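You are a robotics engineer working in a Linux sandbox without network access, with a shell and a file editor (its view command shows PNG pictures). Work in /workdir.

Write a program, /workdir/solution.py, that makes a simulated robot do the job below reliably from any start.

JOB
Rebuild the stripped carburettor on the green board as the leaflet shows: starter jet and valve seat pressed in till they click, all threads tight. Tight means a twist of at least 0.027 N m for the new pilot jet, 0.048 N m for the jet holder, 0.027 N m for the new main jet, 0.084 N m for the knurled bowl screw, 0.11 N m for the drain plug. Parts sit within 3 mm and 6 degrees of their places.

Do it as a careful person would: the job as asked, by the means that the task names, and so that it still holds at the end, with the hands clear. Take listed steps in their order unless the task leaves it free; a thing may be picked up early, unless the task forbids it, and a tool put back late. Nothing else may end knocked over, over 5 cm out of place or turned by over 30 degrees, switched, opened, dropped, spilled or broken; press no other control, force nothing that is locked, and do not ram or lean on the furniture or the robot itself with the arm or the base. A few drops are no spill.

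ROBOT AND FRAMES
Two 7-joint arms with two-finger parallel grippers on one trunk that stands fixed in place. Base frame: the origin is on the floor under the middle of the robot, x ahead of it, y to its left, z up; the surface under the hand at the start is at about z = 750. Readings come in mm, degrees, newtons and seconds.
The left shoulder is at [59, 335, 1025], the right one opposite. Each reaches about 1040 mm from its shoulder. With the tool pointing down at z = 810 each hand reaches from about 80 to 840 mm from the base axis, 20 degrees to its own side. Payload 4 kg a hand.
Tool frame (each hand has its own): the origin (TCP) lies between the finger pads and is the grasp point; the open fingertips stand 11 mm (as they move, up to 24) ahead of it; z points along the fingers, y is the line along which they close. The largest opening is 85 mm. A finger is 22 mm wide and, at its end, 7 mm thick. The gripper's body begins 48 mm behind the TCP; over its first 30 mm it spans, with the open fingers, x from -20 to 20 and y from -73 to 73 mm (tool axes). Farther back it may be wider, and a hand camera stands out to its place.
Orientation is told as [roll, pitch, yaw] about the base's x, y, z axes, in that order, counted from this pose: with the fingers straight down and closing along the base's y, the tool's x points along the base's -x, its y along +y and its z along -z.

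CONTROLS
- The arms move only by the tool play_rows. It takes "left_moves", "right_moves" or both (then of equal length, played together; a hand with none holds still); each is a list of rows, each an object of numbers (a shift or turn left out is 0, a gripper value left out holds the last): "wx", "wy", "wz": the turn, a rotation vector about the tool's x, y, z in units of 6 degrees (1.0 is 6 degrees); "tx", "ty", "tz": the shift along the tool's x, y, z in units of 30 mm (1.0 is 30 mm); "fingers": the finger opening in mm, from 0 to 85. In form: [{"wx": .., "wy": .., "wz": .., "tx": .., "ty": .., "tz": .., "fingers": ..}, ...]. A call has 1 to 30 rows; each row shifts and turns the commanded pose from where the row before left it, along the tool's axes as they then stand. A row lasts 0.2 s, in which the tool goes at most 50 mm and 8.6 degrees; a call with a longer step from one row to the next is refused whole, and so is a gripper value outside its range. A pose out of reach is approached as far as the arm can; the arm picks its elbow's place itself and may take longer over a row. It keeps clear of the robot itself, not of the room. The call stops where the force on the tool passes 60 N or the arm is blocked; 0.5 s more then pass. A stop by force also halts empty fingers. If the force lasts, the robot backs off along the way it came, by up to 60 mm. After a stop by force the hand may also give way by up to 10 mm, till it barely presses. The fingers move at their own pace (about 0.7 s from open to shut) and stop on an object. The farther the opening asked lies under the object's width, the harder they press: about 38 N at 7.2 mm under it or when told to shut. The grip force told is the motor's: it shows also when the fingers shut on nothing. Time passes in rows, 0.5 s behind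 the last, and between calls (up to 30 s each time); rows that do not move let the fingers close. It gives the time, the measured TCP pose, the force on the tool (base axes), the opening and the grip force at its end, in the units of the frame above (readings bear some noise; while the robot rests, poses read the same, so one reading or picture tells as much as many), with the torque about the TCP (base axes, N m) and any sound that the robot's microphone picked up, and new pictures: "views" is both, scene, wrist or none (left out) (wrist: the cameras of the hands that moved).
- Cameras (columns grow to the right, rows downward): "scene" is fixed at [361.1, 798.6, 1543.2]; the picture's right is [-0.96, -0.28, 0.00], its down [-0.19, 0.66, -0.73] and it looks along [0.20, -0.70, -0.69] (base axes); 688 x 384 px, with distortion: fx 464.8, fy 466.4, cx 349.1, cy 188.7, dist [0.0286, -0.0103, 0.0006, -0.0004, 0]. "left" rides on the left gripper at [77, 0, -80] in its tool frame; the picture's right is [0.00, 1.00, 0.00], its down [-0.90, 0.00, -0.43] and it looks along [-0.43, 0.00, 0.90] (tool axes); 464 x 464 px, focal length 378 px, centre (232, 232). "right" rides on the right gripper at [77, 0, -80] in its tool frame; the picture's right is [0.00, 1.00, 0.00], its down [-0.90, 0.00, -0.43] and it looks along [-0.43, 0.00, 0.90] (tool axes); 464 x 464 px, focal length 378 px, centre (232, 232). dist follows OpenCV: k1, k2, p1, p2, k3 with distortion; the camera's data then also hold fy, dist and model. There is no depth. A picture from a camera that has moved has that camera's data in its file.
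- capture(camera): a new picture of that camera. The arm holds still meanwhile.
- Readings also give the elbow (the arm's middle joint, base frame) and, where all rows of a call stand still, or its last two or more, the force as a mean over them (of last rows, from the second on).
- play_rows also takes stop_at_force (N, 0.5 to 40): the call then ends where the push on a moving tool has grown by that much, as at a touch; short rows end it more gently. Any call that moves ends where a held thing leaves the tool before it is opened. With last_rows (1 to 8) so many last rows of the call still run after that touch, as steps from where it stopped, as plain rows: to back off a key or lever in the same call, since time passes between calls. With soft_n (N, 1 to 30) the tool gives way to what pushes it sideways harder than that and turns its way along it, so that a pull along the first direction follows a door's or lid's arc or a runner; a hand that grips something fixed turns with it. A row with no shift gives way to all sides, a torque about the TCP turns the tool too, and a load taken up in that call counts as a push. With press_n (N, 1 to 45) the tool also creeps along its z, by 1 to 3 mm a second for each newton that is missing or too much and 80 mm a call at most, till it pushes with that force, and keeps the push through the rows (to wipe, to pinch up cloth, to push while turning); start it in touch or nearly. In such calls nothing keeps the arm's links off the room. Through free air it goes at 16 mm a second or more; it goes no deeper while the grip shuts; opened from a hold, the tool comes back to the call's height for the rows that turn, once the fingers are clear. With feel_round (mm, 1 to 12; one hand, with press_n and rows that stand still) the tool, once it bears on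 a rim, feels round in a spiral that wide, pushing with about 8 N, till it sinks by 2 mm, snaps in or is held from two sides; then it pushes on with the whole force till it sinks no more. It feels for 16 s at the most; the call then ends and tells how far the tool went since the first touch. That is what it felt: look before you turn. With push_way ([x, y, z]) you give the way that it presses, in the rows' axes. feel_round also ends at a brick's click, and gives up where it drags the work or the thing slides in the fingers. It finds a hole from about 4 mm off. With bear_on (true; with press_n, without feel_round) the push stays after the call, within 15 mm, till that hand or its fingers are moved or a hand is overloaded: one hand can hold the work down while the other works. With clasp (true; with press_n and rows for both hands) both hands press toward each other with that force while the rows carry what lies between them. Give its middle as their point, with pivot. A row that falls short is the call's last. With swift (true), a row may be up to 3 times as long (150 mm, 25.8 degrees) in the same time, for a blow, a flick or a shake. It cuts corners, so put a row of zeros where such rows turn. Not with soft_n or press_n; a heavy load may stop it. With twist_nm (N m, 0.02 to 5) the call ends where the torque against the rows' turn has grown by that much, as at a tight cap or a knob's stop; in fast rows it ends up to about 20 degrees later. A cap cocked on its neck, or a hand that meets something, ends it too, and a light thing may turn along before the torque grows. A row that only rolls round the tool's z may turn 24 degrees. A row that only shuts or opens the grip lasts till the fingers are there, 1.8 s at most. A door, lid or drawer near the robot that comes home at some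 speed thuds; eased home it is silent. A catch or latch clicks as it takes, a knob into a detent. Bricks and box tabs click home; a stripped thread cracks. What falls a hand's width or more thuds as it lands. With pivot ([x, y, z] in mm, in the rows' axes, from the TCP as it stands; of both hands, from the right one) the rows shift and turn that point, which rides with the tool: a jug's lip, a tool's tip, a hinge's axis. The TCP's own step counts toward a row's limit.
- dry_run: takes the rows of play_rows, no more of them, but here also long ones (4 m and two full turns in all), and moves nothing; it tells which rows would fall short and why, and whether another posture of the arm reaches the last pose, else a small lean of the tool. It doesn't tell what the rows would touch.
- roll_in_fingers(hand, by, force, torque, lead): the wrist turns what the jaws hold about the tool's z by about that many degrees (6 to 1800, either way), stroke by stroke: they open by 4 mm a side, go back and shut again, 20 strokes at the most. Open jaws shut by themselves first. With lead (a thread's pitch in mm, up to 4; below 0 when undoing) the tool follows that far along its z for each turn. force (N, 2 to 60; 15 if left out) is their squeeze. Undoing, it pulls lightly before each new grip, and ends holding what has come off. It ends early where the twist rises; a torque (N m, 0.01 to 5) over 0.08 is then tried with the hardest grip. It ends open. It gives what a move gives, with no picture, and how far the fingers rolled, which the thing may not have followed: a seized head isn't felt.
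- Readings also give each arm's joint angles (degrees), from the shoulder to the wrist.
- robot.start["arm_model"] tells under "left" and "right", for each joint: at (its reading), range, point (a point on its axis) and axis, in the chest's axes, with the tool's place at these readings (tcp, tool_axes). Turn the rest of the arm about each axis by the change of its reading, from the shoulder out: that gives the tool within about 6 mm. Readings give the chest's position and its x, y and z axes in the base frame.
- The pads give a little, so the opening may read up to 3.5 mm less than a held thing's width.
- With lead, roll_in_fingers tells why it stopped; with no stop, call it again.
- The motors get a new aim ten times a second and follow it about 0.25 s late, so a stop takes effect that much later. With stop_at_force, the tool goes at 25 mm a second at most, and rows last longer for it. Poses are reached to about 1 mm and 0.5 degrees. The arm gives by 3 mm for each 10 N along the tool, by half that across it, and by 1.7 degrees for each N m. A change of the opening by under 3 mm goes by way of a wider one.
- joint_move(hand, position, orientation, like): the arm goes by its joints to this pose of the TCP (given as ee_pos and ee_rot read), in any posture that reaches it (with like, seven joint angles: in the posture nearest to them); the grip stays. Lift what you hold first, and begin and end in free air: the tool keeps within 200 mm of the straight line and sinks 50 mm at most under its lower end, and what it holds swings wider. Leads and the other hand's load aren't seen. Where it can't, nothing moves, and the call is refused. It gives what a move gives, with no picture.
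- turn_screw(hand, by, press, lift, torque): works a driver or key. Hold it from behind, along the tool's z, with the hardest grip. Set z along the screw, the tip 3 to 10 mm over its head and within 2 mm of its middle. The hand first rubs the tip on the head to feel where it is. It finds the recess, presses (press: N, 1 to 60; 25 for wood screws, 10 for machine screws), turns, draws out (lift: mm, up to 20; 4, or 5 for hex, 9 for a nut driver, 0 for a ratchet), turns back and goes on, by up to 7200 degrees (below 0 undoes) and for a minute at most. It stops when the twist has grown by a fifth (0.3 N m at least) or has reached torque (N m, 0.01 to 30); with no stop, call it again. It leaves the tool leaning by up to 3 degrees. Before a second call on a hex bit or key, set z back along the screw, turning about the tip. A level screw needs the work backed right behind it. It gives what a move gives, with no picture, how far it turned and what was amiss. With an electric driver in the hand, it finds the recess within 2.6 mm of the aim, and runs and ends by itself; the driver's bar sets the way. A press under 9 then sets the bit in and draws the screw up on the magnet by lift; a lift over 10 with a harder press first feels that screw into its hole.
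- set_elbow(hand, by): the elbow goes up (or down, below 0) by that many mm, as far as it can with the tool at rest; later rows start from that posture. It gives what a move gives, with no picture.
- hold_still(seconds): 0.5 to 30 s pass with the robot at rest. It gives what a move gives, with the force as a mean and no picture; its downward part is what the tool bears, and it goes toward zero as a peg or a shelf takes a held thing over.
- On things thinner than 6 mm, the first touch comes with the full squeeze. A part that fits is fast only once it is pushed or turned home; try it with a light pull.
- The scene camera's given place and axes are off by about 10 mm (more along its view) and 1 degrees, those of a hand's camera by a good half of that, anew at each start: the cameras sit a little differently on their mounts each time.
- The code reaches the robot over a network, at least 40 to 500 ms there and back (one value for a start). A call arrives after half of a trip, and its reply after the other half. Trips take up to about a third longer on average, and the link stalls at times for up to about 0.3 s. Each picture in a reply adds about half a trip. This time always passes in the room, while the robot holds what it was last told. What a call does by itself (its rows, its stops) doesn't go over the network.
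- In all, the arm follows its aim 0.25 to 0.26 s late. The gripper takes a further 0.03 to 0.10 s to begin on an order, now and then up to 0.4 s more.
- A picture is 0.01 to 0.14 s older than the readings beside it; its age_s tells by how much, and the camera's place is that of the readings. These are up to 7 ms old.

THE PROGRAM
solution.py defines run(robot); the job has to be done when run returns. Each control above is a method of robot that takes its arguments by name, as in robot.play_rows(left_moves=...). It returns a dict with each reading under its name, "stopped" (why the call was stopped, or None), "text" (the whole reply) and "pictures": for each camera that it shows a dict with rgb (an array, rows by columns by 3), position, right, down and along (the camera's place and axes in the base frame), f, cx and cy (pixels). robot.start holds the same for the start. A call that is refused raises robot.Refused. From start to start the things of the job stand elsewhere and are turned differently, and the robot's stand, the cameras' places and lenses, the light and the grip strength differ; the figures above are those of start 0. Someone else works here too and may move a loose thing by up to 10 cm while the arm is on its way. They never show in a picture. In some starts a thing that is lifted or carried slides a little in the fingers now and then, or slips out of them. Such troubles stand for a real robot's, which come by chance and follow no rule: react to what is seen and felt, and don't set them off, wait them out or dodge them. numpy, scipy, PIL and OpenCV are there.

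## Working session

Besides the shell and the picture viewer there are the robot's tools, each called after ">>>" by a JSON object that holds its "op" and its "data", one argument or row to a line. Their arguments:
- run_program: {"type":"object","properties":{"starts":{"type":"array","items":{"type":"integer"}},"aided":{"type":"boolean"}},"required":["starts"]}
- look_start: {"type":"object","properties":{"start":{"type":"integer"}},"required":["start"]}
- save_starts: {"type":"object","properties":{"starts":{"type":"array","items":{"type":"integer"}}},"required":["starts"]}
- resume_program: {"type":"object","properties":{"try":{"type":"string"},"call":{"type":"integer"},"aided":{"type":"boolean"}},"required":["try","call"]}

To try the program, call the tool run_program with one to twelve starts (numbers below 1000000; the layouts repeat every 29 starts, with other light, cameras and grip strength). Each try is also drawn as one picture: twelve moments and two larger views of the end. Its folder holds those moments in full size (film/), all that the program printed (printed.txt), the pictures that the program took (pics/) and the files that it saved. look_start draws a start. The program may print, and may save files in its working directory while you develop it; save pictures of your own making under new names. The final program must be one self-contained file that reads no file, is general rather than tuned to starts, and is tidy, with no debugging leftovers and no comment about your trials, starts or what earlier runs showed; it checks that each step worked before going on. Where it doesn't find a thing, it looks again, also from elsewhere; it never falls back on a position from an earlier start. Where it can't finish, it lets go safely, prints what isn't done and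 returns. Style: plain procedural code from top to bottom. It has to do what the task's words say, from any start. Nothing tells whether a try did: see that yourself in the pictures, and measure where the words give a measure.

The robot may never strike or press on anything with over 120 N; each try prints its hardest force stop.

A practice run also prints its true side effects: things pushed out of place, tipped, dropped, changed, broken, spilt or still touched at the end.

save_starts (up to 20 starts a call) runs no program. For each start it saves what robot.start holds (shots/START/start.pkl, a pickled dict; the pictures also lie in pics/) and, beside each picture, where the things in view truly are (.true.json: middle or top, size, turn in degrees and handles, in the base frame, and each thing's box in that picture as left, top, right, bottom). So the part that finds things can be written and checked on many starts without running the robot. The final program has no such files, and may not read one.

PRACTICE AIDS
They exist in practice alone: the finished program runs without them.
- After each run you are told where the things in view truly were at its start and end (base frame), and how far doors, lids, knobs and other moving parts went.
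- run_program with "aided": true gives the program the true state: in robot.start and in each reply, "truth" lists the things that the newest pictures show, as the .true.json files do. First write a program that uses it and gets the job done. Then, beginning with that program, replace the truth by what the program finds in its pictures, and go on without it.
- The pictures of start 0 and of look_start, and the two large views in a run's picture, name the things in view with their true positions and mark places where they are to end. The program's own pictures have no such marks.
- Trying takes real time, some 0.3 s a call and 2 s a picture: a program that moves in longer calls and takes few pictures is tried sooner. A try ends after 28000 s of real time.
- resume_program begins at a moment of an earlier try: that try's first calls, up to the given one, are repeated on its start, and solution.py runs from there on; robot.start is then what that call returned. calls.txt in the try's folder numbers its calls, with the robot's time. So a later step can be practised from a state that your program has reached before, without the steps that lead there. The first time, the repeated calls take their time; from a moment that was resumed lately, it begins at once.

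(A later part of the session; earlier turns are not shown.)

```bash
cd /workdir && for s in 482 455; do echo == $s; W=200 ./lg $s | grep -n -i -A8 "TAKE float needle" | head -24; done; echo; for s in 456 457 458 459 460 461 462 463; do W=200 ./lg $s | grep "seen.*needle"; done; echo == 478;  W=200 ./lg 478 | sed -n '/seen.*main jet/,$p' | head -150
```

```text
== 482
74: 795.3 TAKE float needle left hover 0.58 cost 5.5 lean 0 u 175 grip [2.2 0. 33.4] 
75- 802.5 grip #68 d [-0.7 0.2 -0.] tilt 0.0 m 0.58 w 5.0 g 31 None
76- 807.0 grip #69 d [-0.3 -0.1 0.4] tilt 0.0 m 0.61 0.63 0.33 0.31 w 4.6 g 31 None
77- 807.0 body #69 d [0.5 -0.1 -0.] -0.1 m 0.62 0.62
78- 811.2 advance True foot [-14.8 0. 17.] F [-0.4 -0.6 -0.6]
79- 812.0 grip #70 d [-0.5 -0.1 0.4] tilt 0.0 m 0.67 0.63 0.32 0.50 w 4.6 g 32 None
80- 812.0 body #70 d [-0. 0. -0.] -0.1 m 0.58 0.58
81- 817.9 advance True foot [-14.4 -0. 16.6] F [-1. -0.2 0.4]
82- 818.7 grip #71 d [-0.6 -0.1 0.4] tilt 0.0 m 0.69 0.68 0.29 0.45 w 4.6 g 31 None
== 455
65: 748.4 TAKE float needle right hover 0.62 cost 7.2 lean 0 u 237 grip [-2.2 0. 33.4] 
66- 755.4 grip #58 d [-1. -0.5 -0.1] tilt 0.0 m 0.46 w 4.8 g 30 None
67- 762.5 grip #59 d [0.3 -0. 0.3] tilt 0.0 m 0.55 0.57 0.44 0.49 w 4.8 g 30 None
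68- 762.5 body #59 d [0.7 0.5 0.1] -0.2 m 0.59 0.58
69- 768.0 advance False foot [-15.8 -0.3 14.2] F [0.5 0.5 0.]
70- 768.0 release foot [-15.8 -0.3 14.2] [0.5 0.5 0.]
71- 774.0 body #61 d [-0.6 0.2 -0.1] 0.1 m 0.59 0.59
72- 774.0 seen #61 float needle merit 0.23 miss [0.1 -0.2 0.4] tilt 0.4 yaw 1 None
73- 774.0 PRINT The float needle is not home yet.

 827.1 seen #67 float needle merit 0.38 miss [0. -0.1 -0.5] tilt 0.2 yaw 1 None
1048.2 seen #106 float needle merit 0.42 miss [0.1 0.2 0.4] tilt 0.0 yaw -2 None
 935.2 seen #84 float needle merit 0.43 miss [-0.1 -0.2 0.] tilt 0.1 yaw 1 None
1025.2 seen #110 float needle merit 0.34 miss [0. -0. 0.6] tilt 0.1 yaw -1 None
 775.2 seen #65 float needle merit 0.33 miss [0. -0.1 -0.4] tilt 0.3 yaw -2 None
 843.9 seen #65 float needle merit 0.49 miss [0. 0.2 0.] tilt 0.2 yaw 0 None
 855.2 seen #66 float needle merit 0.39 miss [-0.4 0.1 0.7] tilt 0.1 yaw -0 None
 772.1 seen #64 float needle merit 0.43 miss [-0.1 -0.1 0.1] tilt 0.2 yaw -6 None
== 478
 729.4 seen #61 main jet merit 0.61 miss [-0.1 0. 0.1] tilt 0.2 yaw 42 None
 741.3 inspect #63 float needle -> float needle 0.34 [450. 273.3 755.5] T25 | true None
 769.0 inspect #66 float needle -> float needle 0.40 [450.2 273.2 755.7] T26 | true None
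 782.6 TAKE float needle right hover 0.23 cost 12.1 lean 16 u 220 grip [-0.6 0. 33.6] 
 787.1 PRINT Trouble with the float needle: the fingers did not get it.
 796.7 body #69 d [0.2 -0. 0.3] -0.0 m 0.67 0.67
 802.8 inspect #71 float needle -> | true None
 846.1 survey (300,) 16
 846.1 search #87 (0,) float needle 0.50 [398.1 -21.1 752.5] T90
 876.2 inspect #89 float needle -> float needle 0.36 [395.3 -22.4 752.4] T90 | true None
 895.4 TAKE float needle left hover 0.32 cost 10.1 lean 0 u 140 grip [-2.6 0. 22.9] -> relay [440.6 -4.3 765.5]
 902.5 grip #91 d [-0.7 -0. -0.] tilt 0.0 m 0.58 w 4.3 g 23 None
 911.9 advance False foot [439.4 -3.7 764.3] F [-1.1 1. 4.]
 911.9 release foot [-145. -58.6 -101.6] [-1.1 1. 4.]
 918.3 inspect #93 float needle -> float needle 0.43 [432.4 -8.5 764.3] T90 | true None
 941.4 inspect #96 float needle -> float needle 0.43 [432.2 -8.7 764.5] T90 | true None
 957.6 TAKE float needle left hover -0.14 cost 7.1 lean 60 u 105 grip [3.7 0. 34.] -> relay [434.4 -9.4 763.]
 963.0 PRINT Trouble with the float needle: the fingers did not get it.
 973.0 body #99 d [0. -0.1 -0.5] -0.1 m 0.63 0.63
 984.2 inspect #101 float needle -> | true None
 994.0 inspect #103 float needle -> | true None
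1032.7 survey (300,) 16
1032.7 search #119 (0,) float needle 0.51 [453.4 -26.5 764.4] T90
1064.4 inspect #121 float needle -> float needle 0.47 [454.3 -26.7 764.8] T88 | true None
1091.4 TAKE float needle left hover 0.38 cost 9.0 lean 48 u 83 grip [1.8 0. 33.1] -> relay [434.4 -9.4 764.5]
1096.9 PRINT Trouble with the float needle: the fingers did not get it.
1106.9 body #124 d [-0.2 -0. -0.4] 0.1 m 0.71 0.70
1118.6 inspect #126 float needle -> | true None
1128.3 inspect #128 float needle -> | true None
1135.2 inspect #130 float needle -> | true None
1174.2 survey (300,) 16
1174.2 search #146 (0,) float needle 0.43 [457.7 -29.6 764.3] T91
1206.0 inspect #148 float needle -> float needle 0.41 [457.6 -29.4 764.3] T91 | true None
1224.4 TAKE float needle right hover 0.49 cost 7.6 lean 61 u 61 grip [-3.7 -0. 34.] -> relay [434.4 -9.4 763.]
1230.6 PRINT Trouble with the float needle: the fingers did not get it.
1240.4 body #151 d [0.1 0.4 0.6] -0.0 m 0.70 0.70
1247.9 inspect #153 float needle -> | true None
1259.5 inspect #155 float needle -> float needle 0.34 [449.6 273.6 755.] T24 | true None
1284.0 inspect #158 float needle -> | true None
1321.1 survey (300,) 16
1321.1 search #174 (0,) float needle 0.47 [474.3 -30.6 764.4] T90
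1351.4 inspect #176 float needle -> float needle 0.46 [473. -30.7 764.2] T91 | true None
1366.7 TAKE float needle right hover 0.47 cost 7.9 lean 61 u 62 grip [-3.7 -0. 34.] -> relay [434.4 -9.4 763.]
1373.7 PRINT Trouble with the float needle: the fingers did not get it.
1384.7 body #179 d [-0.1 -0.3 0.2] -0.0 m 0.70 0.70
1394.2 inspect #181 float needle -> | true None
1404.2 inspect #183 float needle -> | true None
1412.0 inspect #185 float needle -> | true None
1454.4 survey (300,) 16
1454.4 search #201 (0,) float needle 0.50 [461.3 -48.4 764.5] T90
1493.3 inspect #203 float needle -> float needle 0.52 [461.4 -49.2 764.2] T92 | true None
1524.4 TAKE float needle left hover 0.71 cost 9.6 lean 2 u 78 grip [6.6 0. 22.9] -> relay [430.4 -16.3 765.5]
1531.5 grip #205 d [-0.4 0. 0.3] tilt 0.0 m 0.64 w 4.6 g 23 None
1542.7 advance True foot [430.6 -16.8 763.9] F [-0.3 0.4 0.5]
1542.7 release foot [-142.6 -74.4 -101.9] [-0.3 0.4 0.5]
1548.8 inspect #207 float needle -> float needle 0.43 [434.6 -9. 764.3] T91 | true None
1570.9 TAKE float needle left hover 0.55 cost 7.5 lean 61 u 74 grip [-3.7 -0. 34.] -> relay [434.4 -9.4 763.]
1576.3 PRINT Trouble with the float needle: the fingers did not get it.
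1586.2 body #210 d [0. -0.1 -0.3] 0.0 m 0.69 0.68
1592.6 inspect #212 float needle -> | true None
1606.0 inspect #214 float needle -> | true None
1647.0 survey (300,) 16
1647.0 search #230 (0,) float needle 0.47 [441.1 -28.8 764.4] T90
1683.4 inspect #232 float needle -> float needle 0.49 [443.2 -30. 764.2] T91 | true None
1713.0 inspect #235 float needle -> float needle 0.49 [442.8 -30.4 764.1] T92 | true None
1735.2 TAKE float needle left hover 0.64 cost 10.5 lean 18 u 104 grip [13.9 0. 21.8] -> relay [435.8 -17.3 765.5]
1740.6 grip #237 d [-0. -0. -0.] tilt 0.0 m 0.63 w 4.6 g 22 None
1752.5 advance True foot [436.5 -17.3 764.4] F [-0.2 0.1 0.7]
1752.5 release foot [-137.9 -70.7 -101.2] [-0.2 0.1 0.7]
1759.5 inspect #239 float needle -> float needle 0.34 [435.2 -8.5 764.4] T91 | true None
1783.7 TAKE float needle right hover 0.52 cost 10.8 lean 51 u 42 grip [-1.8 -0. 33.1] -> relay [434.4 -9.4 764.5]
1789.9 PRINT Trouble with the float needle: the fingers did not get it.
1800.5 body #242 d [0.2 0.1 0.4] 0.0 m 0.70 0.70
1807.5 inspect #244 float needle -> | true None
1815.5 inspect #246 float needle -> | true None
1822.2 inspect #248 float needle -> | true None
1865.8 survey (300,) 16
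1865.8 search #264 (0,) float needle 0.50 [452.4 -12.2 764.5] T90
1902.0 inspect #266 float needle -> float needle 0.44 [451.2 -13.2 764.4] T90 | true None
1938.1 inspect #269 float needle -> float needle 0.47 [452.7 -12.9 764.3] T91 | true None
1956.2 TAKE float needle right hover 0.52 cost 7.6 lean 61 u 91 grip [-3.7 -0. 34.] -> relay [434.4 -9.4 763.]
1963.1 grip #271 d [0.4 -0.5 -0.2] tilt 0.0 m 0.49 w 4.8 g 23 None
1976.7 advance False foot [433.7 -9. 761.2] F [-0.2 0.3 4.]
1976.7 release foot [-145.7 -66.5 -104.9] [-0.2 0.3 4.]
1983.6 inspect #273 float needle -> float needle 0.75 [434. -9.6 769.8] | true None
1989.9 TAKE float needle right hover 0.64 cost 5.3 lean 0 u 109 grip [-2.2 0. 33.4] 
1995.4 grip #275 d [-0.5 0.1 -0.] tilt 0.0 m 0.65 w 4.9 g 23 None
2000.3 grip #276 d [0. -0.2 0.9] tilt 0.0 m 0.54 0.62 0.45 0.46 w 4.9 g 23 None
2000.3 body #276 d [-0.1 0. -0.1] -0.0 m 0.74 0.74
2006.0 advance False foot [-15.3 0.1 15.6] F [-0.3 -1.2 3.1]
2006.0 release foot [-15.3 0.1 15.6] [-0.3 -1.2 3.1]
2011.5 body #278 d [0.1 0.3 -0.3] -0.0 m 0.62 0.62
2011.5 seen #278 float needle merit 0.24 miss [0.5 0.1 -0.] tilt 0.3 yaw 3 None
2011.5 PRINT The float needle is not home yet.
2020.4 PRINT Not fitted: float needle, jet baffle, twin float, gasket, float bowl, first screw, second screw, copper washer, drain plug, intake collar.
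2020.4 end real 3177 cpu 539 pics 278
```

```bash
cd /workdir && W=220 ./lg 461 | sed -n '/TAKE float bowl/,$p' | head -70; for s in 456 457 458 459 460 462 463 445 446 447 448 450 451 452 454 435 436 437 438 439 440 442 443 444; do W=200 ./lg $s | grep -B2 "seen.*washer" | grep -v body | tr '\n' ' '; echo; done; ls -la runs/03[345]*/data.pkl
```

```text
 998.9 TAKE float bowl right hover 0.62 cost 2.8 lean 0 u 65 grip [0. 0. 39.3] 
1006.1 grip #91 d [0.1 0.2 -0.2] tilt 0.3 m 0.56 w 57.9 g 35 None
1010.9 grip #92 d [0. -0.1 0.] tilt 0.1 m 0.57 0.55 0.30 0.22 w 57.9 g 34 None
1010.9 body #92 d [-0.2 -0.4 0.] 0.1 m 0.63 0.63
1018.5 advance False foot [-0.1 -0.4 8.2] F [-0.4 0.5 -1.2]
1023.7 advance False foot [0.1 0. 3.5] F [0.4 0.9 2.]
1023.7 release foot [0.1 0. 3.5] [0.4 0.9 2.]
1031.2 body #94 d [0. 0. 0.] 0.2 m 0.64 0.60
1031.2 seen #94 float bowl merit 0.67 miss [0.2 0.6 0.7] tilt 1.1 yaw 0 None
1038.0 inspect #96 first screw -> first screw 1.04 [724.7 -161.9 793.7] | true None
1041.1 TAKE first screw right hover 0.67 cost 4.3 lean 0 u 90 grip [0. 0. 74.4] 
1049.0 grip #98 d [0. 0. 0.] tilt 0.0 m 0.23 w 12.2 g 35 None
1053.9 grip #99 d [0.5 0.6 0.4] tilt 0.6 m 0.80 0.79 0.72 0.61 w 12.2 g 35 None
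1053.9 body #99 d [-0.7 -0.4 0.] 0.1 m 0.60 0.61
1060.8 advance True foot [45.2 -0.1 31.1] F [1.1 -1.1 0.8]
1060.8 release foot [45.2 -0.1 31.1] [1.1 -1.1 0.8]
1190.4 strokes True 300(-0.06) 300 300 300(-0.04) 300 300 300 126!(-0.03) 10!(0.00) total 2237
1195.0 body #101 d [0.2 0.7 0.3] -0.2 m 0.62 0.63
1195.0 seen #101 first screw merit 0.72 miss [0. 0. 0.] tilt 0.6 yaw -1 None
1200.7 inspect #103 second screw -> second screw 1.02 [724.7 -206.8 793.5] | true None
1205.8 TAKE second screw right hover 0.71 cost 5.2 lean 10 u 168 grip [-8.8 0. 74.1] 
1213.6 grip #105 d [-1.8 0.2 -0.2] tilt 1.6 m 0.32 w 13.3 g 35 None
1218.9 grip #106 d [0.6 0.2 0.3] tilt 0.9 m 0.64 0.66 0.57 0.49 w 13.3 g 35 None
1218.9 body #106 d [0.9 -0.5 0.] -0.3 m 0.64 0.63
1225.7 advance False foot [-45.6 0.2 28.] F [0.1 0.1 0.5]
1225.7 release foot [-45.6 0.2 28.] [0.1 0.1 0.5]
1354.6 strokes True 300 300 300(-0.04) 300 300 300 300 101!(-0.04) 6!(-0.02) total 2208
1359.9 body #108 d [-0.4 0.8 -0.1] -0.2 m 0.60 0.60
1359.9 seen #108 second screw merit 0.68 miss [0.2 -0.1 -0.1] tilt 0.6 yaw -8 None
1366.1 inspect #110 copper washer -> copper washer 1.08 [654.6 -161.6 771.4] | true None
1369.3 TAKE copper washer right hover 0.78 cost 4.3 lean 0 u 164 grip [0. 0. 21.9] 
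1376.9 grip #112 d [-0.3 0.1 -0.] tilt 0.0 m 0.76 w 16.7 g 17 None
1382.0 grip #113 d [-0.1 0.1 0.1] tilt 0.0 m 0.77 0.58 0.36 0.33 w 16.7 g 16 None
1382.0 body #113 d [-0.2 -0.2 0.1] 0.1 m 0.65 0.60
1388.4 advance True foot [-0.3 0.6 51.2] F [0.2 -0.7 0.2]
1388.4 release foot [-0.3 0.6 51.2] [0.2 -0.7 0.2]
1394.8 body #115 d [-0.3 -0. 0.1] 0.1 m 0.63 0.63
1394.8 seen #115 copper washer merit 0.38 miss [0.5 0.6 3.4] tilt 0.1 yaw -2 None
1394.8 PRINT The copper washer is not home yet.
1399.4 inspect #117 copper washer -> copper washer 0.93 [604.6 65.7 916.4] | true None
1405.8 TAKE copper washer right hover 0.75 cost 13.7 lean 46 u 143 grip [-11.4 0. 24.7] 
1417.5 PRINT Trouble with the copper washer: the fingers did not get it.
1426.8 body #120 d [0.2 0. 0.1] 0.0 m 0.66 0.65
1471.1 survey (300,) 16
1471.1 search #136 (0,) 
1471.1 search #136 (0,) 
1471.1 search #136 (0,) 
1529.0 survey (200,) 20
1529.0 search #156 (0,) 
1529.0 search #156 (10,) 
1529.0 search #156 (0,) 
1529.0 search #156 (0,) 
1529.0 PRINT Trouble with the copper washer: it was not found.
1544.6 body #158 d [-0.1 0. -0.1] 0.1 m 0.64 0.64
1593.4 survey (300,) 16
1593.4 search #174 (0,) 
1593.4 search #174 (0,) 
1593.4 search #174 (0,) 
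1651.7 survey (200,) 20
1651.7 search #194 (0,) 
1651.7 search #194 (10,) 
1651.7 search #194 (0,) 
1651.7 search #194 (0,) 
1651.7 PRINT Trouble with the copper washer: it was not found.
1668.1 body #196 d [-0.1 -0. 0.] -0.0 m 0.64 0.64
1713.2 survey (300,) 16
1713.2 search #212 (0,) 
1713.2 search #212 (0,) 
1713.2 search #212 (0,) 
1775.4 survey (200,) 20
1338.8 release foot [0.2 0.6 51.2] [-1.5 -0.6 4.5] 1345.5 seen #119 copper washer merit 0.73 miss [-0.6 -0.9 1.7] tilt 0.2 yaw 4 None 
1719.2 release foot [-0.6 -0.5 51.5] [-0.9 -0.5 4.] 1725.7 seen #182 copper washer merit 0.76 miss [0.4 0.2 0.3] tilt 0.9 yaw -4 None 
1432.6 release foot [-0.7 -0.9 51.7] [-1.1 -0.3 0.1] 1439.0 seen #133 copper washer merit 0.81 miss [-0.1 -0.4 0.5] tilt 0.3 yaw -1 None 
1547.2 release foot [0.4 -0.1 51.4] [-0.5 -0.3 0.4] 1554.4 seen #159 copper washer merit 0.71 miss [0.3 -0.1 0.] tilt 0.5 yaw -2 None 
1304.2 release foot [-0.1 0.6 51.9] [-0.1 -0.1 -0.2] 1310.3 seen #117 copper washer merit 0.81 miss [-0.3 -0.2 0.7] tilt 0.7 yaw -1 None 
1398.7 release foot [0.3 -0.3 52.2] [0.4 0.2 -1.] 1406.2 seen #117 copper washer merit 0.44 miss [0.2 0.1 -0.5] tilt 0.4 yaw 0 None 
1265.5 release foot [-0.5 0.1 52.3] [-0.1 0.5 1.] 1271.6 seen #113 copper washer merit 0.78 miss [0.7 0.1 1.2] tilt 0.6 yaw 4 None 
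1343.2 release foot [-0.3 0.2 51.9] [-0.7 0.6 1.] 1349.1 seen #117 copper washer merit 0.61 miss [-0.3 0.3 1.4] tilt 0.5 yaw -2 None 
1741.5 release foot [0.7 0.3 51.4] [-1.2 -0.2 3.6] 1749.9 seen #136 copper washer merit 0.79 miss [0.6 0.1 0.1] tilt 0.4 yaw 0 None 
1255.7 release foot [-0.7 -0.2 51.4] [-1.5 -0.3 4.] 1261.9 seen #112 copper washer merit 0.71 miss [0.1 -0.3 2.1] tilt 0.5 yaw 3 None 
1661.8 release foot [0.4 -0.6 51.] [-0.2 -0.1 2.6] 1667.9 seen #157 copper washer merit 0.74 miss [-0. -0.2 0.] tilt 0.3 yaw -1 None 
1560.5 release foot [1. 0.4 51.2] [-0.7 -2. 5.] 1567.1 seen #134 copper washer merit 0.71 miss [0.3 0.2 0.1] tilt 0.2 yaw 2 None 
1343.1 release foot [-0.2 -0.3 51.4] [0.4 -0.4 0.5] 1349.6 seen #113 copper washer merit 0.81 miss [0.4 0.4 0.4] tilt 0.7 yaw -1 None 
1465.6 release foot [0.7 -0. 52.2] [-0.7 -0.6 3.6] 1472.7 seen #131 copper washer merit 0.83 miss [0.4 -0.3 0.] tilt 0.4 yaw 2 None 
1362.2 release foot [-0.4 0.7 52.5] [-0.3 -0.6 0.4] 1368.6 seen #121 copper washer merit 0.69 miss [0.1 0.2 1.] tilt 0.5 yaw 3 None 
1253.6 release foot [-0.5 -0.9 51.6] [0.8 -1.2 -0.4] 1259.3 seen #120 copper washer merit 0.72 miss [-0.2 -0.3 1.1] tilt 0.4 yaw 2 None 
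1381.9 release foot [0.7 -0.2 51.9] [-0.8 0. 0.5] 1388.0 seen #122 copper washer merit 0.81 miss [0.1 -0.2 0.8] tilt 0.9 yaw 2 None 
1429.7 release foot [-0.6 -0.6 50.8] [-0.5 -0.4 2.4] 1437.0 seen #115 copper washer merit 0.77 miss [0.2 -0.2 0.2] tilt 0.4 yaw 1 None 
1537.4 release foot [0.1 0.6 51.4] [-1.5 -0.3 3.7] 1544.0 seen #125 copper washer merit 0.63 miss [0.2 0.5 0.4] tilt 0.3 yaw 2 None 
1326.5 release foot [-0. 0.3 51.7] [-1. -0.6 0.6] 1332.5 seen #119 copper washer merit 0.80 miss [-0.1 -0.5 0.7] tilt 0.7 yaw 1 None 
1552.7 release foot [0.2 0.9 52.2] [0.1 0.1 1.4] 1558.6 seen #159 copper washer merit 0.83 miss [-0.5 0.2 1.1] tilt 0.3 yaw -3 None 
1677.1 release foot [1.3 -0.1 51.7] [0.1 -0.6 0.5] 1686.1 seen #124 copper washer merit 0.83 miss [0. 0.2 0.7] tilt 0.5 yaw -1 None 
1398.3 release foot [0.2 0.4 51.6] [-1.3 -0.2 4.5] 1405.4 seen #117 copper washer merit 0.68 miss [0.1 -0.3 1.] tilt 0.6 yaw -2 None 
1382.8 release foot [-0.1 0.6 52.2] [-0.5 -0.2 1.] 1388.3 seen #127 copper washer merit 0.74 miss [0.3 -0.6 0.9] tilt 0.8 yaw 3 None 
-rw-r--r-- 1 agent agent 37785931 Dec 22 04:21 runs/033_start435/data.pkl
-rw-r--r-- 1 agent agent 39916856 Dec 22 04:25 runs/033_start436/data.pkl
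-rw-r--r-- 1 agent agent 37126984 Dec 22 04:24 runs/033_start437/data.pkl
-rw-r--r-- 1 agent agent 40048547 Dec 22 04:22 runs/033_start439/data.pkl
-rw-r--r-- 1 agent agent 38959493 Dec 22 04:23 runs/033_start443/data.pkl
-rw-r--r-- 1 agent agent 36972372 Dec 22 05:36 runs/034_start447/data.pkl
-rw-r--r-- 1 agent agent 37141244 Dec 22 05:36 runs/034_start451/data.pkl
-rw-r--r-- 1 agent agent 26179738 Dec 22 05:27 runs/034_start453/data.pkl
-rw-r--r-- 1 agent agent 40639430 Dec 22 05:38 runs/034_start454/data.pkl
-rw-r--r-- 1 agent agent 37311463 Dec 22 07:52 runs/035_start456/data.pkl
-rw-r--r-- 1 agent agent 37016270 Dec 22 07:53 runs/035_start460/data.pkl
-rw-r--r-- 1 agent agent 38276126 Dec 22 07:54 runs/035_start462/data.pkl
-rw-r--r-- 1 agent agent 37525277 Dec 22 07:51 runs/035_start463/data.pkl
```

```bash
cd /workdir && for t in 957 1091 1224 1366 1570 1783 1956; do awk -v t=$t '$2>=t && $2<=t+8' runs/035_start478/joints.txt | cut -c1-200; echo; done; W=200 ./lg 482 | sed -n '/TAKE float needle/,$p' | head -32
```

```text
left 957.6 [415.3, -18.0, 809.9] [0.6, -59.8, 28.5] [92.4, 60.6, 27.0, 96.9, 44.2, 53.2, 40.6] 10.8 [-0.3, 0.2, 1.0] [-0.01, 0.0, 0.0]
left 961.0 [415.4, -18.2, 785.7] [0.5, -59.8, 28.5] [92.2, 63.6, 26.6, 96.2, 44.3, 51.8, 38.6] 10.8 [-0.3, 0.4, 0.3] [-0.03, -0.03, -0.02]
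left 961.8 [415.4, -18.3, 785.0] [-0.3, -59.2, 29.8] [91.8, 63.3, 26.4, 96.1, 43.9, 51.6, 38.5] 10.8 [0.3, -0.1, -0.6] [-0.01, -0.01, -0.01]
left 963.0 [415.4, -18.3, 785.0] [-0.3, -59.2, 29.7] [91.8, 63.3, 26.4, 96.1, 43.9, 51.6, 38.5] 0.1 [0.6, -0.2, 0.1] [-0.01, -0.02, 0.0]

left 1091.4 [439.9, -30.9, 812.9] [-0.3, -48.2, 13.5] [66.2, 48.3, -4.6, 107.7, 78.1, 52.6, 31.1] 10.4 [-0.8, 0.3, 0.2] [0.04, 0.02, -0.01]
left 1094.7 [439.5, -31.1, 790.0] [-0.3, -48.2, 13.5] [66.7, 51.3, -3.9, 107.5, 80.2, 51.7, 27.6] 10.4 [0.3, -0.1, -0.6] [0.0, 0.01, 0.0]
left 1095.5 [439.2, -30.4, 787.8] [0.4, -48.2, 13.5] [66.6, 51.7, -4.1, 106.8, 79.2, 52.2, 28.4] 10.4 [0.3, -0.6, -0.9] [-0.01, 0.04, -0.03]
left 1096.9 [439.2, -30.2, 787.8] [0.5, -48.2, 13.4] [66.6, 51.7, -4.1, 106.8, 79.3, 52.2, 28.4] 0.0 [-0.2, 0.6, -0.2] [0.0, -0.02, 0.0]

right 1224.4 [445.5, -13.9, 808.9] [-0.4, 61.1, 129.0] [72.3, 64.0, 8.3, 79.3, 45.2, 78.2, -144.2] 10.5 [-0.5, -0.7, 0.5] [0.01, 0.0, 0.0]
right 1227.8 [445.2, -14.6, 785.5] [-0.4, 61.1, 129.0] [72.4, 66.6, 8.5, 78.6, 45.0, 76.8, -145.5] 10.5 [0.5, 0.2, -0.8] [0.01, 0.0, 0.02]
right 1228.6 [445.0, -13.4, 784.8] [0.2, 60.5, 129.5] [72.1, 66.3, 8.2, 78.5, 44.8, 76.6, -145.0] 10.5 [-0.3, -0.1, -1.3] [-0.02, 0.01, -0.03]
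right 1229.4 [445.0, -13.7, 784.0] [0.2, 60.5, 129.5] [72.1, 66.5, 8.2, 78.5, 44.8, 76.6, -145.1] 10.5 [0.3, -0.4, -0.1] [-0.01, -0.01, 0.0]
right 1230.6 [445.0, -13.7, 784.0] [0.2, 60.5, 129.5] [72.1, 66.5, 8.2, 78.5, 44.8, 76.6, -145.1] 0.1 [0.1, 0.1, 0.1] [0.07, 0.02, -0.04]

right 1366.7 [460.4, -15.1, 809.6] [-0.2, 60.9, 127.9] [80.4, 67.1, 27.7, 77.3, 29.7, 71.3, -132.1] 10.8 [-0.1, 0.0, -0.3] [-0.01, -0.01, -0.04]
right 1370.1 [460.5, -15.6, 785.5] [-0.2, 60.9, 127.9] [80.3, 69.7, 27.5, 76.6, 29.2, 70.0, -133.3] 10.8 [0.7, -0.6, 0.0] [0.02, 0.0, -0.02]
right 1370.9 [460.6, -15.6, 784.4] [-0.2, 60.9, 127.9] [80.3, 69.8, 27.5, 76.6, 29.1, 69.9, -133.4] 10.8 [0.2, 0.3, -0.9] [-0.02, 0.01, 0.0]
right 1371.7 [461.2, -14.3, 784.3] [0.2, 61.4, 128.8] [80.5, 70.1, 27.5, 76.4, 29.5, 70.0, -133.3] 10.8 [-0.1, 0.1, 0.5] [0.01, 0.05, 0.03]
right 1372.5 [461.2, -14.3, 784.4] [-0.2, 60.8, 127.9] [80.2, 69.9, 27.4, 76.2, 29.1, 70.1, -133.3] 10.8 [0.7, 0.2, 0.4] [0.03, 0.01, -0.03]
right 1373.7 [461.3, -14.3, 784.4] [-0.2, 60.8, 127.9] [80.2, 69.9, 27.4, 76.2, 29.1, 70.1, -133.3] 0.0 [-0.8, 0.1, -0.1] [0.0, 0.0, -0.02]

left 1570.1 [443.0, 8.8, 808.0] [1.1, 60.8, 65.3] [-20.2, 74.7, -52.7, 91.9, -9.9, 46.3, 113.3] 10.9 [-1.3, 0.2, -0.5] [0.0, 0.0, 0.0]
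left 1570.9 [442.8, 8.9, 809.6] [-0.4, 60.8, 64.0] [-20.5, 74.7, -53.0, 92.4, -9.8, 45.8, 113.8] 10.9 [0.2, 0.2, -0.5] [0.0, -0.02, -0.01]
left 1574.3 [443.3, 9.3, 785.5] [-0.4, 60.8, 64.1] [-20.1, 77.4, -52.1, 91.5, -8.8, 44.9, 115.1] 10.9 [0.0, 0.3, -1.1] [0.01, 0.0, 0.0]
left 1575.1 [443.3, 9.4, 784.5] [-0.4, 60.8, 64.1] [-20.1, 77.5, -52.0, 91.5, -8.7, 44.8, 115.2] 10.9 [-0.8, -0.5, -0.2] [-0.01, 0.03, -0.02]
left 1576.3 [443.3, 9.4, 784.5] [-0.4, 60.8, 64.1] [-20.1, 77.5, -52.0, 91.5, -8.7, 44.8, 115.2] 0.3 [0.8, 0.7, 0.1] [0.0, -0.02, 0.02]

right 1783.7 [431.8, 7.8, 811.8] [0.0, 50.2, 102.9] [80.7, 76.4, 55.8, 56.8, -12.3, 92.6, -117.8] 11.2 [0.0, 0.1, -0.9] [0.0, -0.02, 0.02]
right 1787.1 [431.9, 8.3, 787.3] [0.0, 50.2, 102.9] [80.3, 78.6, 55.0, 56.2, -13.2, 91.4, -119.0] 11.2 [0.3, -0.4, 0.1] [0.0, 0.01, 0.0]
right 1787.9 [431.4, 6.9, 787.2] [-0.1, 50.8, 102.3] [80.1, 78.9, 55.1, 55.7, -13.2, 92.1, -119.4] 11.2 [-0.1, 0.0, 0.3] [0.05, 0.0, -0.01]
right 1788.7 [431.4, 7.2, 787.2] [-0.1, 50.7, 102.3] [80.1, 78.9, 55.1, 55.7, -13.2, 92.1, -119.4] 11.2 [-0.4, -0.5, -0.7] [-0.01, 0.0, 0.02]
right 1789.9 [431.4, 7.5, 786.9] [-0.1, 50.7, 102.3] [80.1, 79.0, 55.0, 55.6, -13.2, 92.1, -119.5] 0.0 [1.1, 0.2, -0.4] [0.02, 0.02, 0.0]

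right 1956.2 [433.2, -7.6, 809.0] [-0.1, 60.3, 165.6] [94.1, 57.8, 29.4, 114.8, 72.8, 37.6, -160.6] 10.7 [-0.2, 0.3, 0.0] [0.05, 0.0, 0.0]
right 1959.6 [434.3, -8.0, 785.5] [0.0, 60.3, 165.6] [94.1, 61.5, 29.4, 114.0, 73.8, 36.3, -164.0] 10.7 [-0.3, -0.2, 0.7] [0.0, -0.03, -0.04]
right 1960.4 [433.7, -7.7, 783.7] [0.3, 61.0, 165.9] [94.5, 62.3, 29.3, 113.7, 73.6, 36.9, -164.3] 10.7 [0.6, 0.8, 0.6] [-0.01, -0.06, 0.01]
right 1961.2 [432.8, -8.1, 783.9] [-0.5, 60.7, 164.7] [94.3, 62.1, 29.1, 113.6, 73.0, 36.9, -164.3] 10.7 [0.3, -0.6, -0.6] [-0.02, 0.01, -0.01]
right 1961.9 [433.7, -7.8, 784.7] [-0.5, 60.7, 164.7] [94.2, 61.9, 29.2, 113.5, 73.0, 37.0, -164.0] 10.7 [0.4, -0.2, 0.3] [-0.01, -0.02, 0.01]
right 1963.1 [433.2, -8.1, 784.3] [-0.1, 60.9, 165.3] [94.4, 62.1, 29.3, 113.7, 73.4, 36.9, -164.3] 4.8 [-0.5, 0.0, 0.2] [0.0, 0.0, -0.02]

 795.3 TAKE float needle left hover 0.58 cost 5.5 lean 0 u 175 grip [2.2 0. 33.4] 
 802.5 grip #68 d [-0.7 0.2 -0.] tilt 0.0 m 0.58 w 5.0 g 31 None
 807.0 grip #69 d [-0.3 -0.1 0.4] tilt 0.0 m 0.61 0.63 0.33 0.31 w 4.6 g 31 None
 807.0 body #69 d [0.5 -0.1 -0.] -0.1 m 0.62 0.62
 811.2 advance True foot [-14.8 0. 17.] F [-0.4 -0.6 -0.6]
 812.0 grip #70 d [-0.5 -0.1 0.4] tilt 0.0 m 0.67 0.63 0.32 0.50 w 4.6 g 32 None
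 812.0 body #70 d [-0. 0. -0.] -0.1 m 0.58 0.58
 817.9 advance True foot [-14.4 -0. 16.6] F [-1. -0.2 0.4]
 818.7 grip #71 d [-0.6 -0.1 0.4] tilt 0.0 m 0.69 0.68 0.29 0.45 w 4.6 g 31 None
 818.7 body #71 d [0. 0. -0.1] 0.0 m 0.58 0.58
 823.7 advance True foot [-15.3 0.6 22.8] F [-0.2 0.5 0.7]
 824.5 grip #72 d [-0.2 -0.1 0.4] tilt 0.0 m 0.66 0.63 0.29 0.42 w 4.6 g 32 None
 824.5 body #72 d [0. -0.1 -0.] -0.1 m 0.60 0.61
 830.0 advance False foot [-14.8 -0.1 13.4] F [-0.9 0.4 -0.6]
 830.0 release foot [-14.8 -0.1 13.4] [-0.9 0.4 -0.6]
 836.6 body #74 d [-0.4 -0.1 0.2] -0.0 m 0.59 0.59
 836.6 seen #74 float needle merit 0.28 miss [0.1 -0.2 0.8] tilt 0.2 yaw -2 None
 836.6 PRINT The float needle is not home yet.
 848.3 inspect #76 float needle -> | true None
 862.5 inspect #78 float needle -> | true None
 874.8 inspect #80 float needle -> | true None
 908.8 survey (240, ([547.5, 73.9, 876.])) 6
 908.8 search #86 (0,) 
 908.8 search #86 (10,) 
 937.7 body #88 d [0.3 -0. -0.1] 0.2 m 0.63 0.63
 937.7 search #88 (103.2,) float needle 0.37 [579.1 79.4 868.7]
 946.1 inspect #90 float needle -> | true None
 987.3 survey (300,) 16
 987.3 search #106 (0,) float needle 0.33 [724.3 5.9 758.]
1027.2 inspect #108 float needle -> | true None
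1042.3 inspect #110 float needle -> | true None
1042.3 search #110 (0,) 
```

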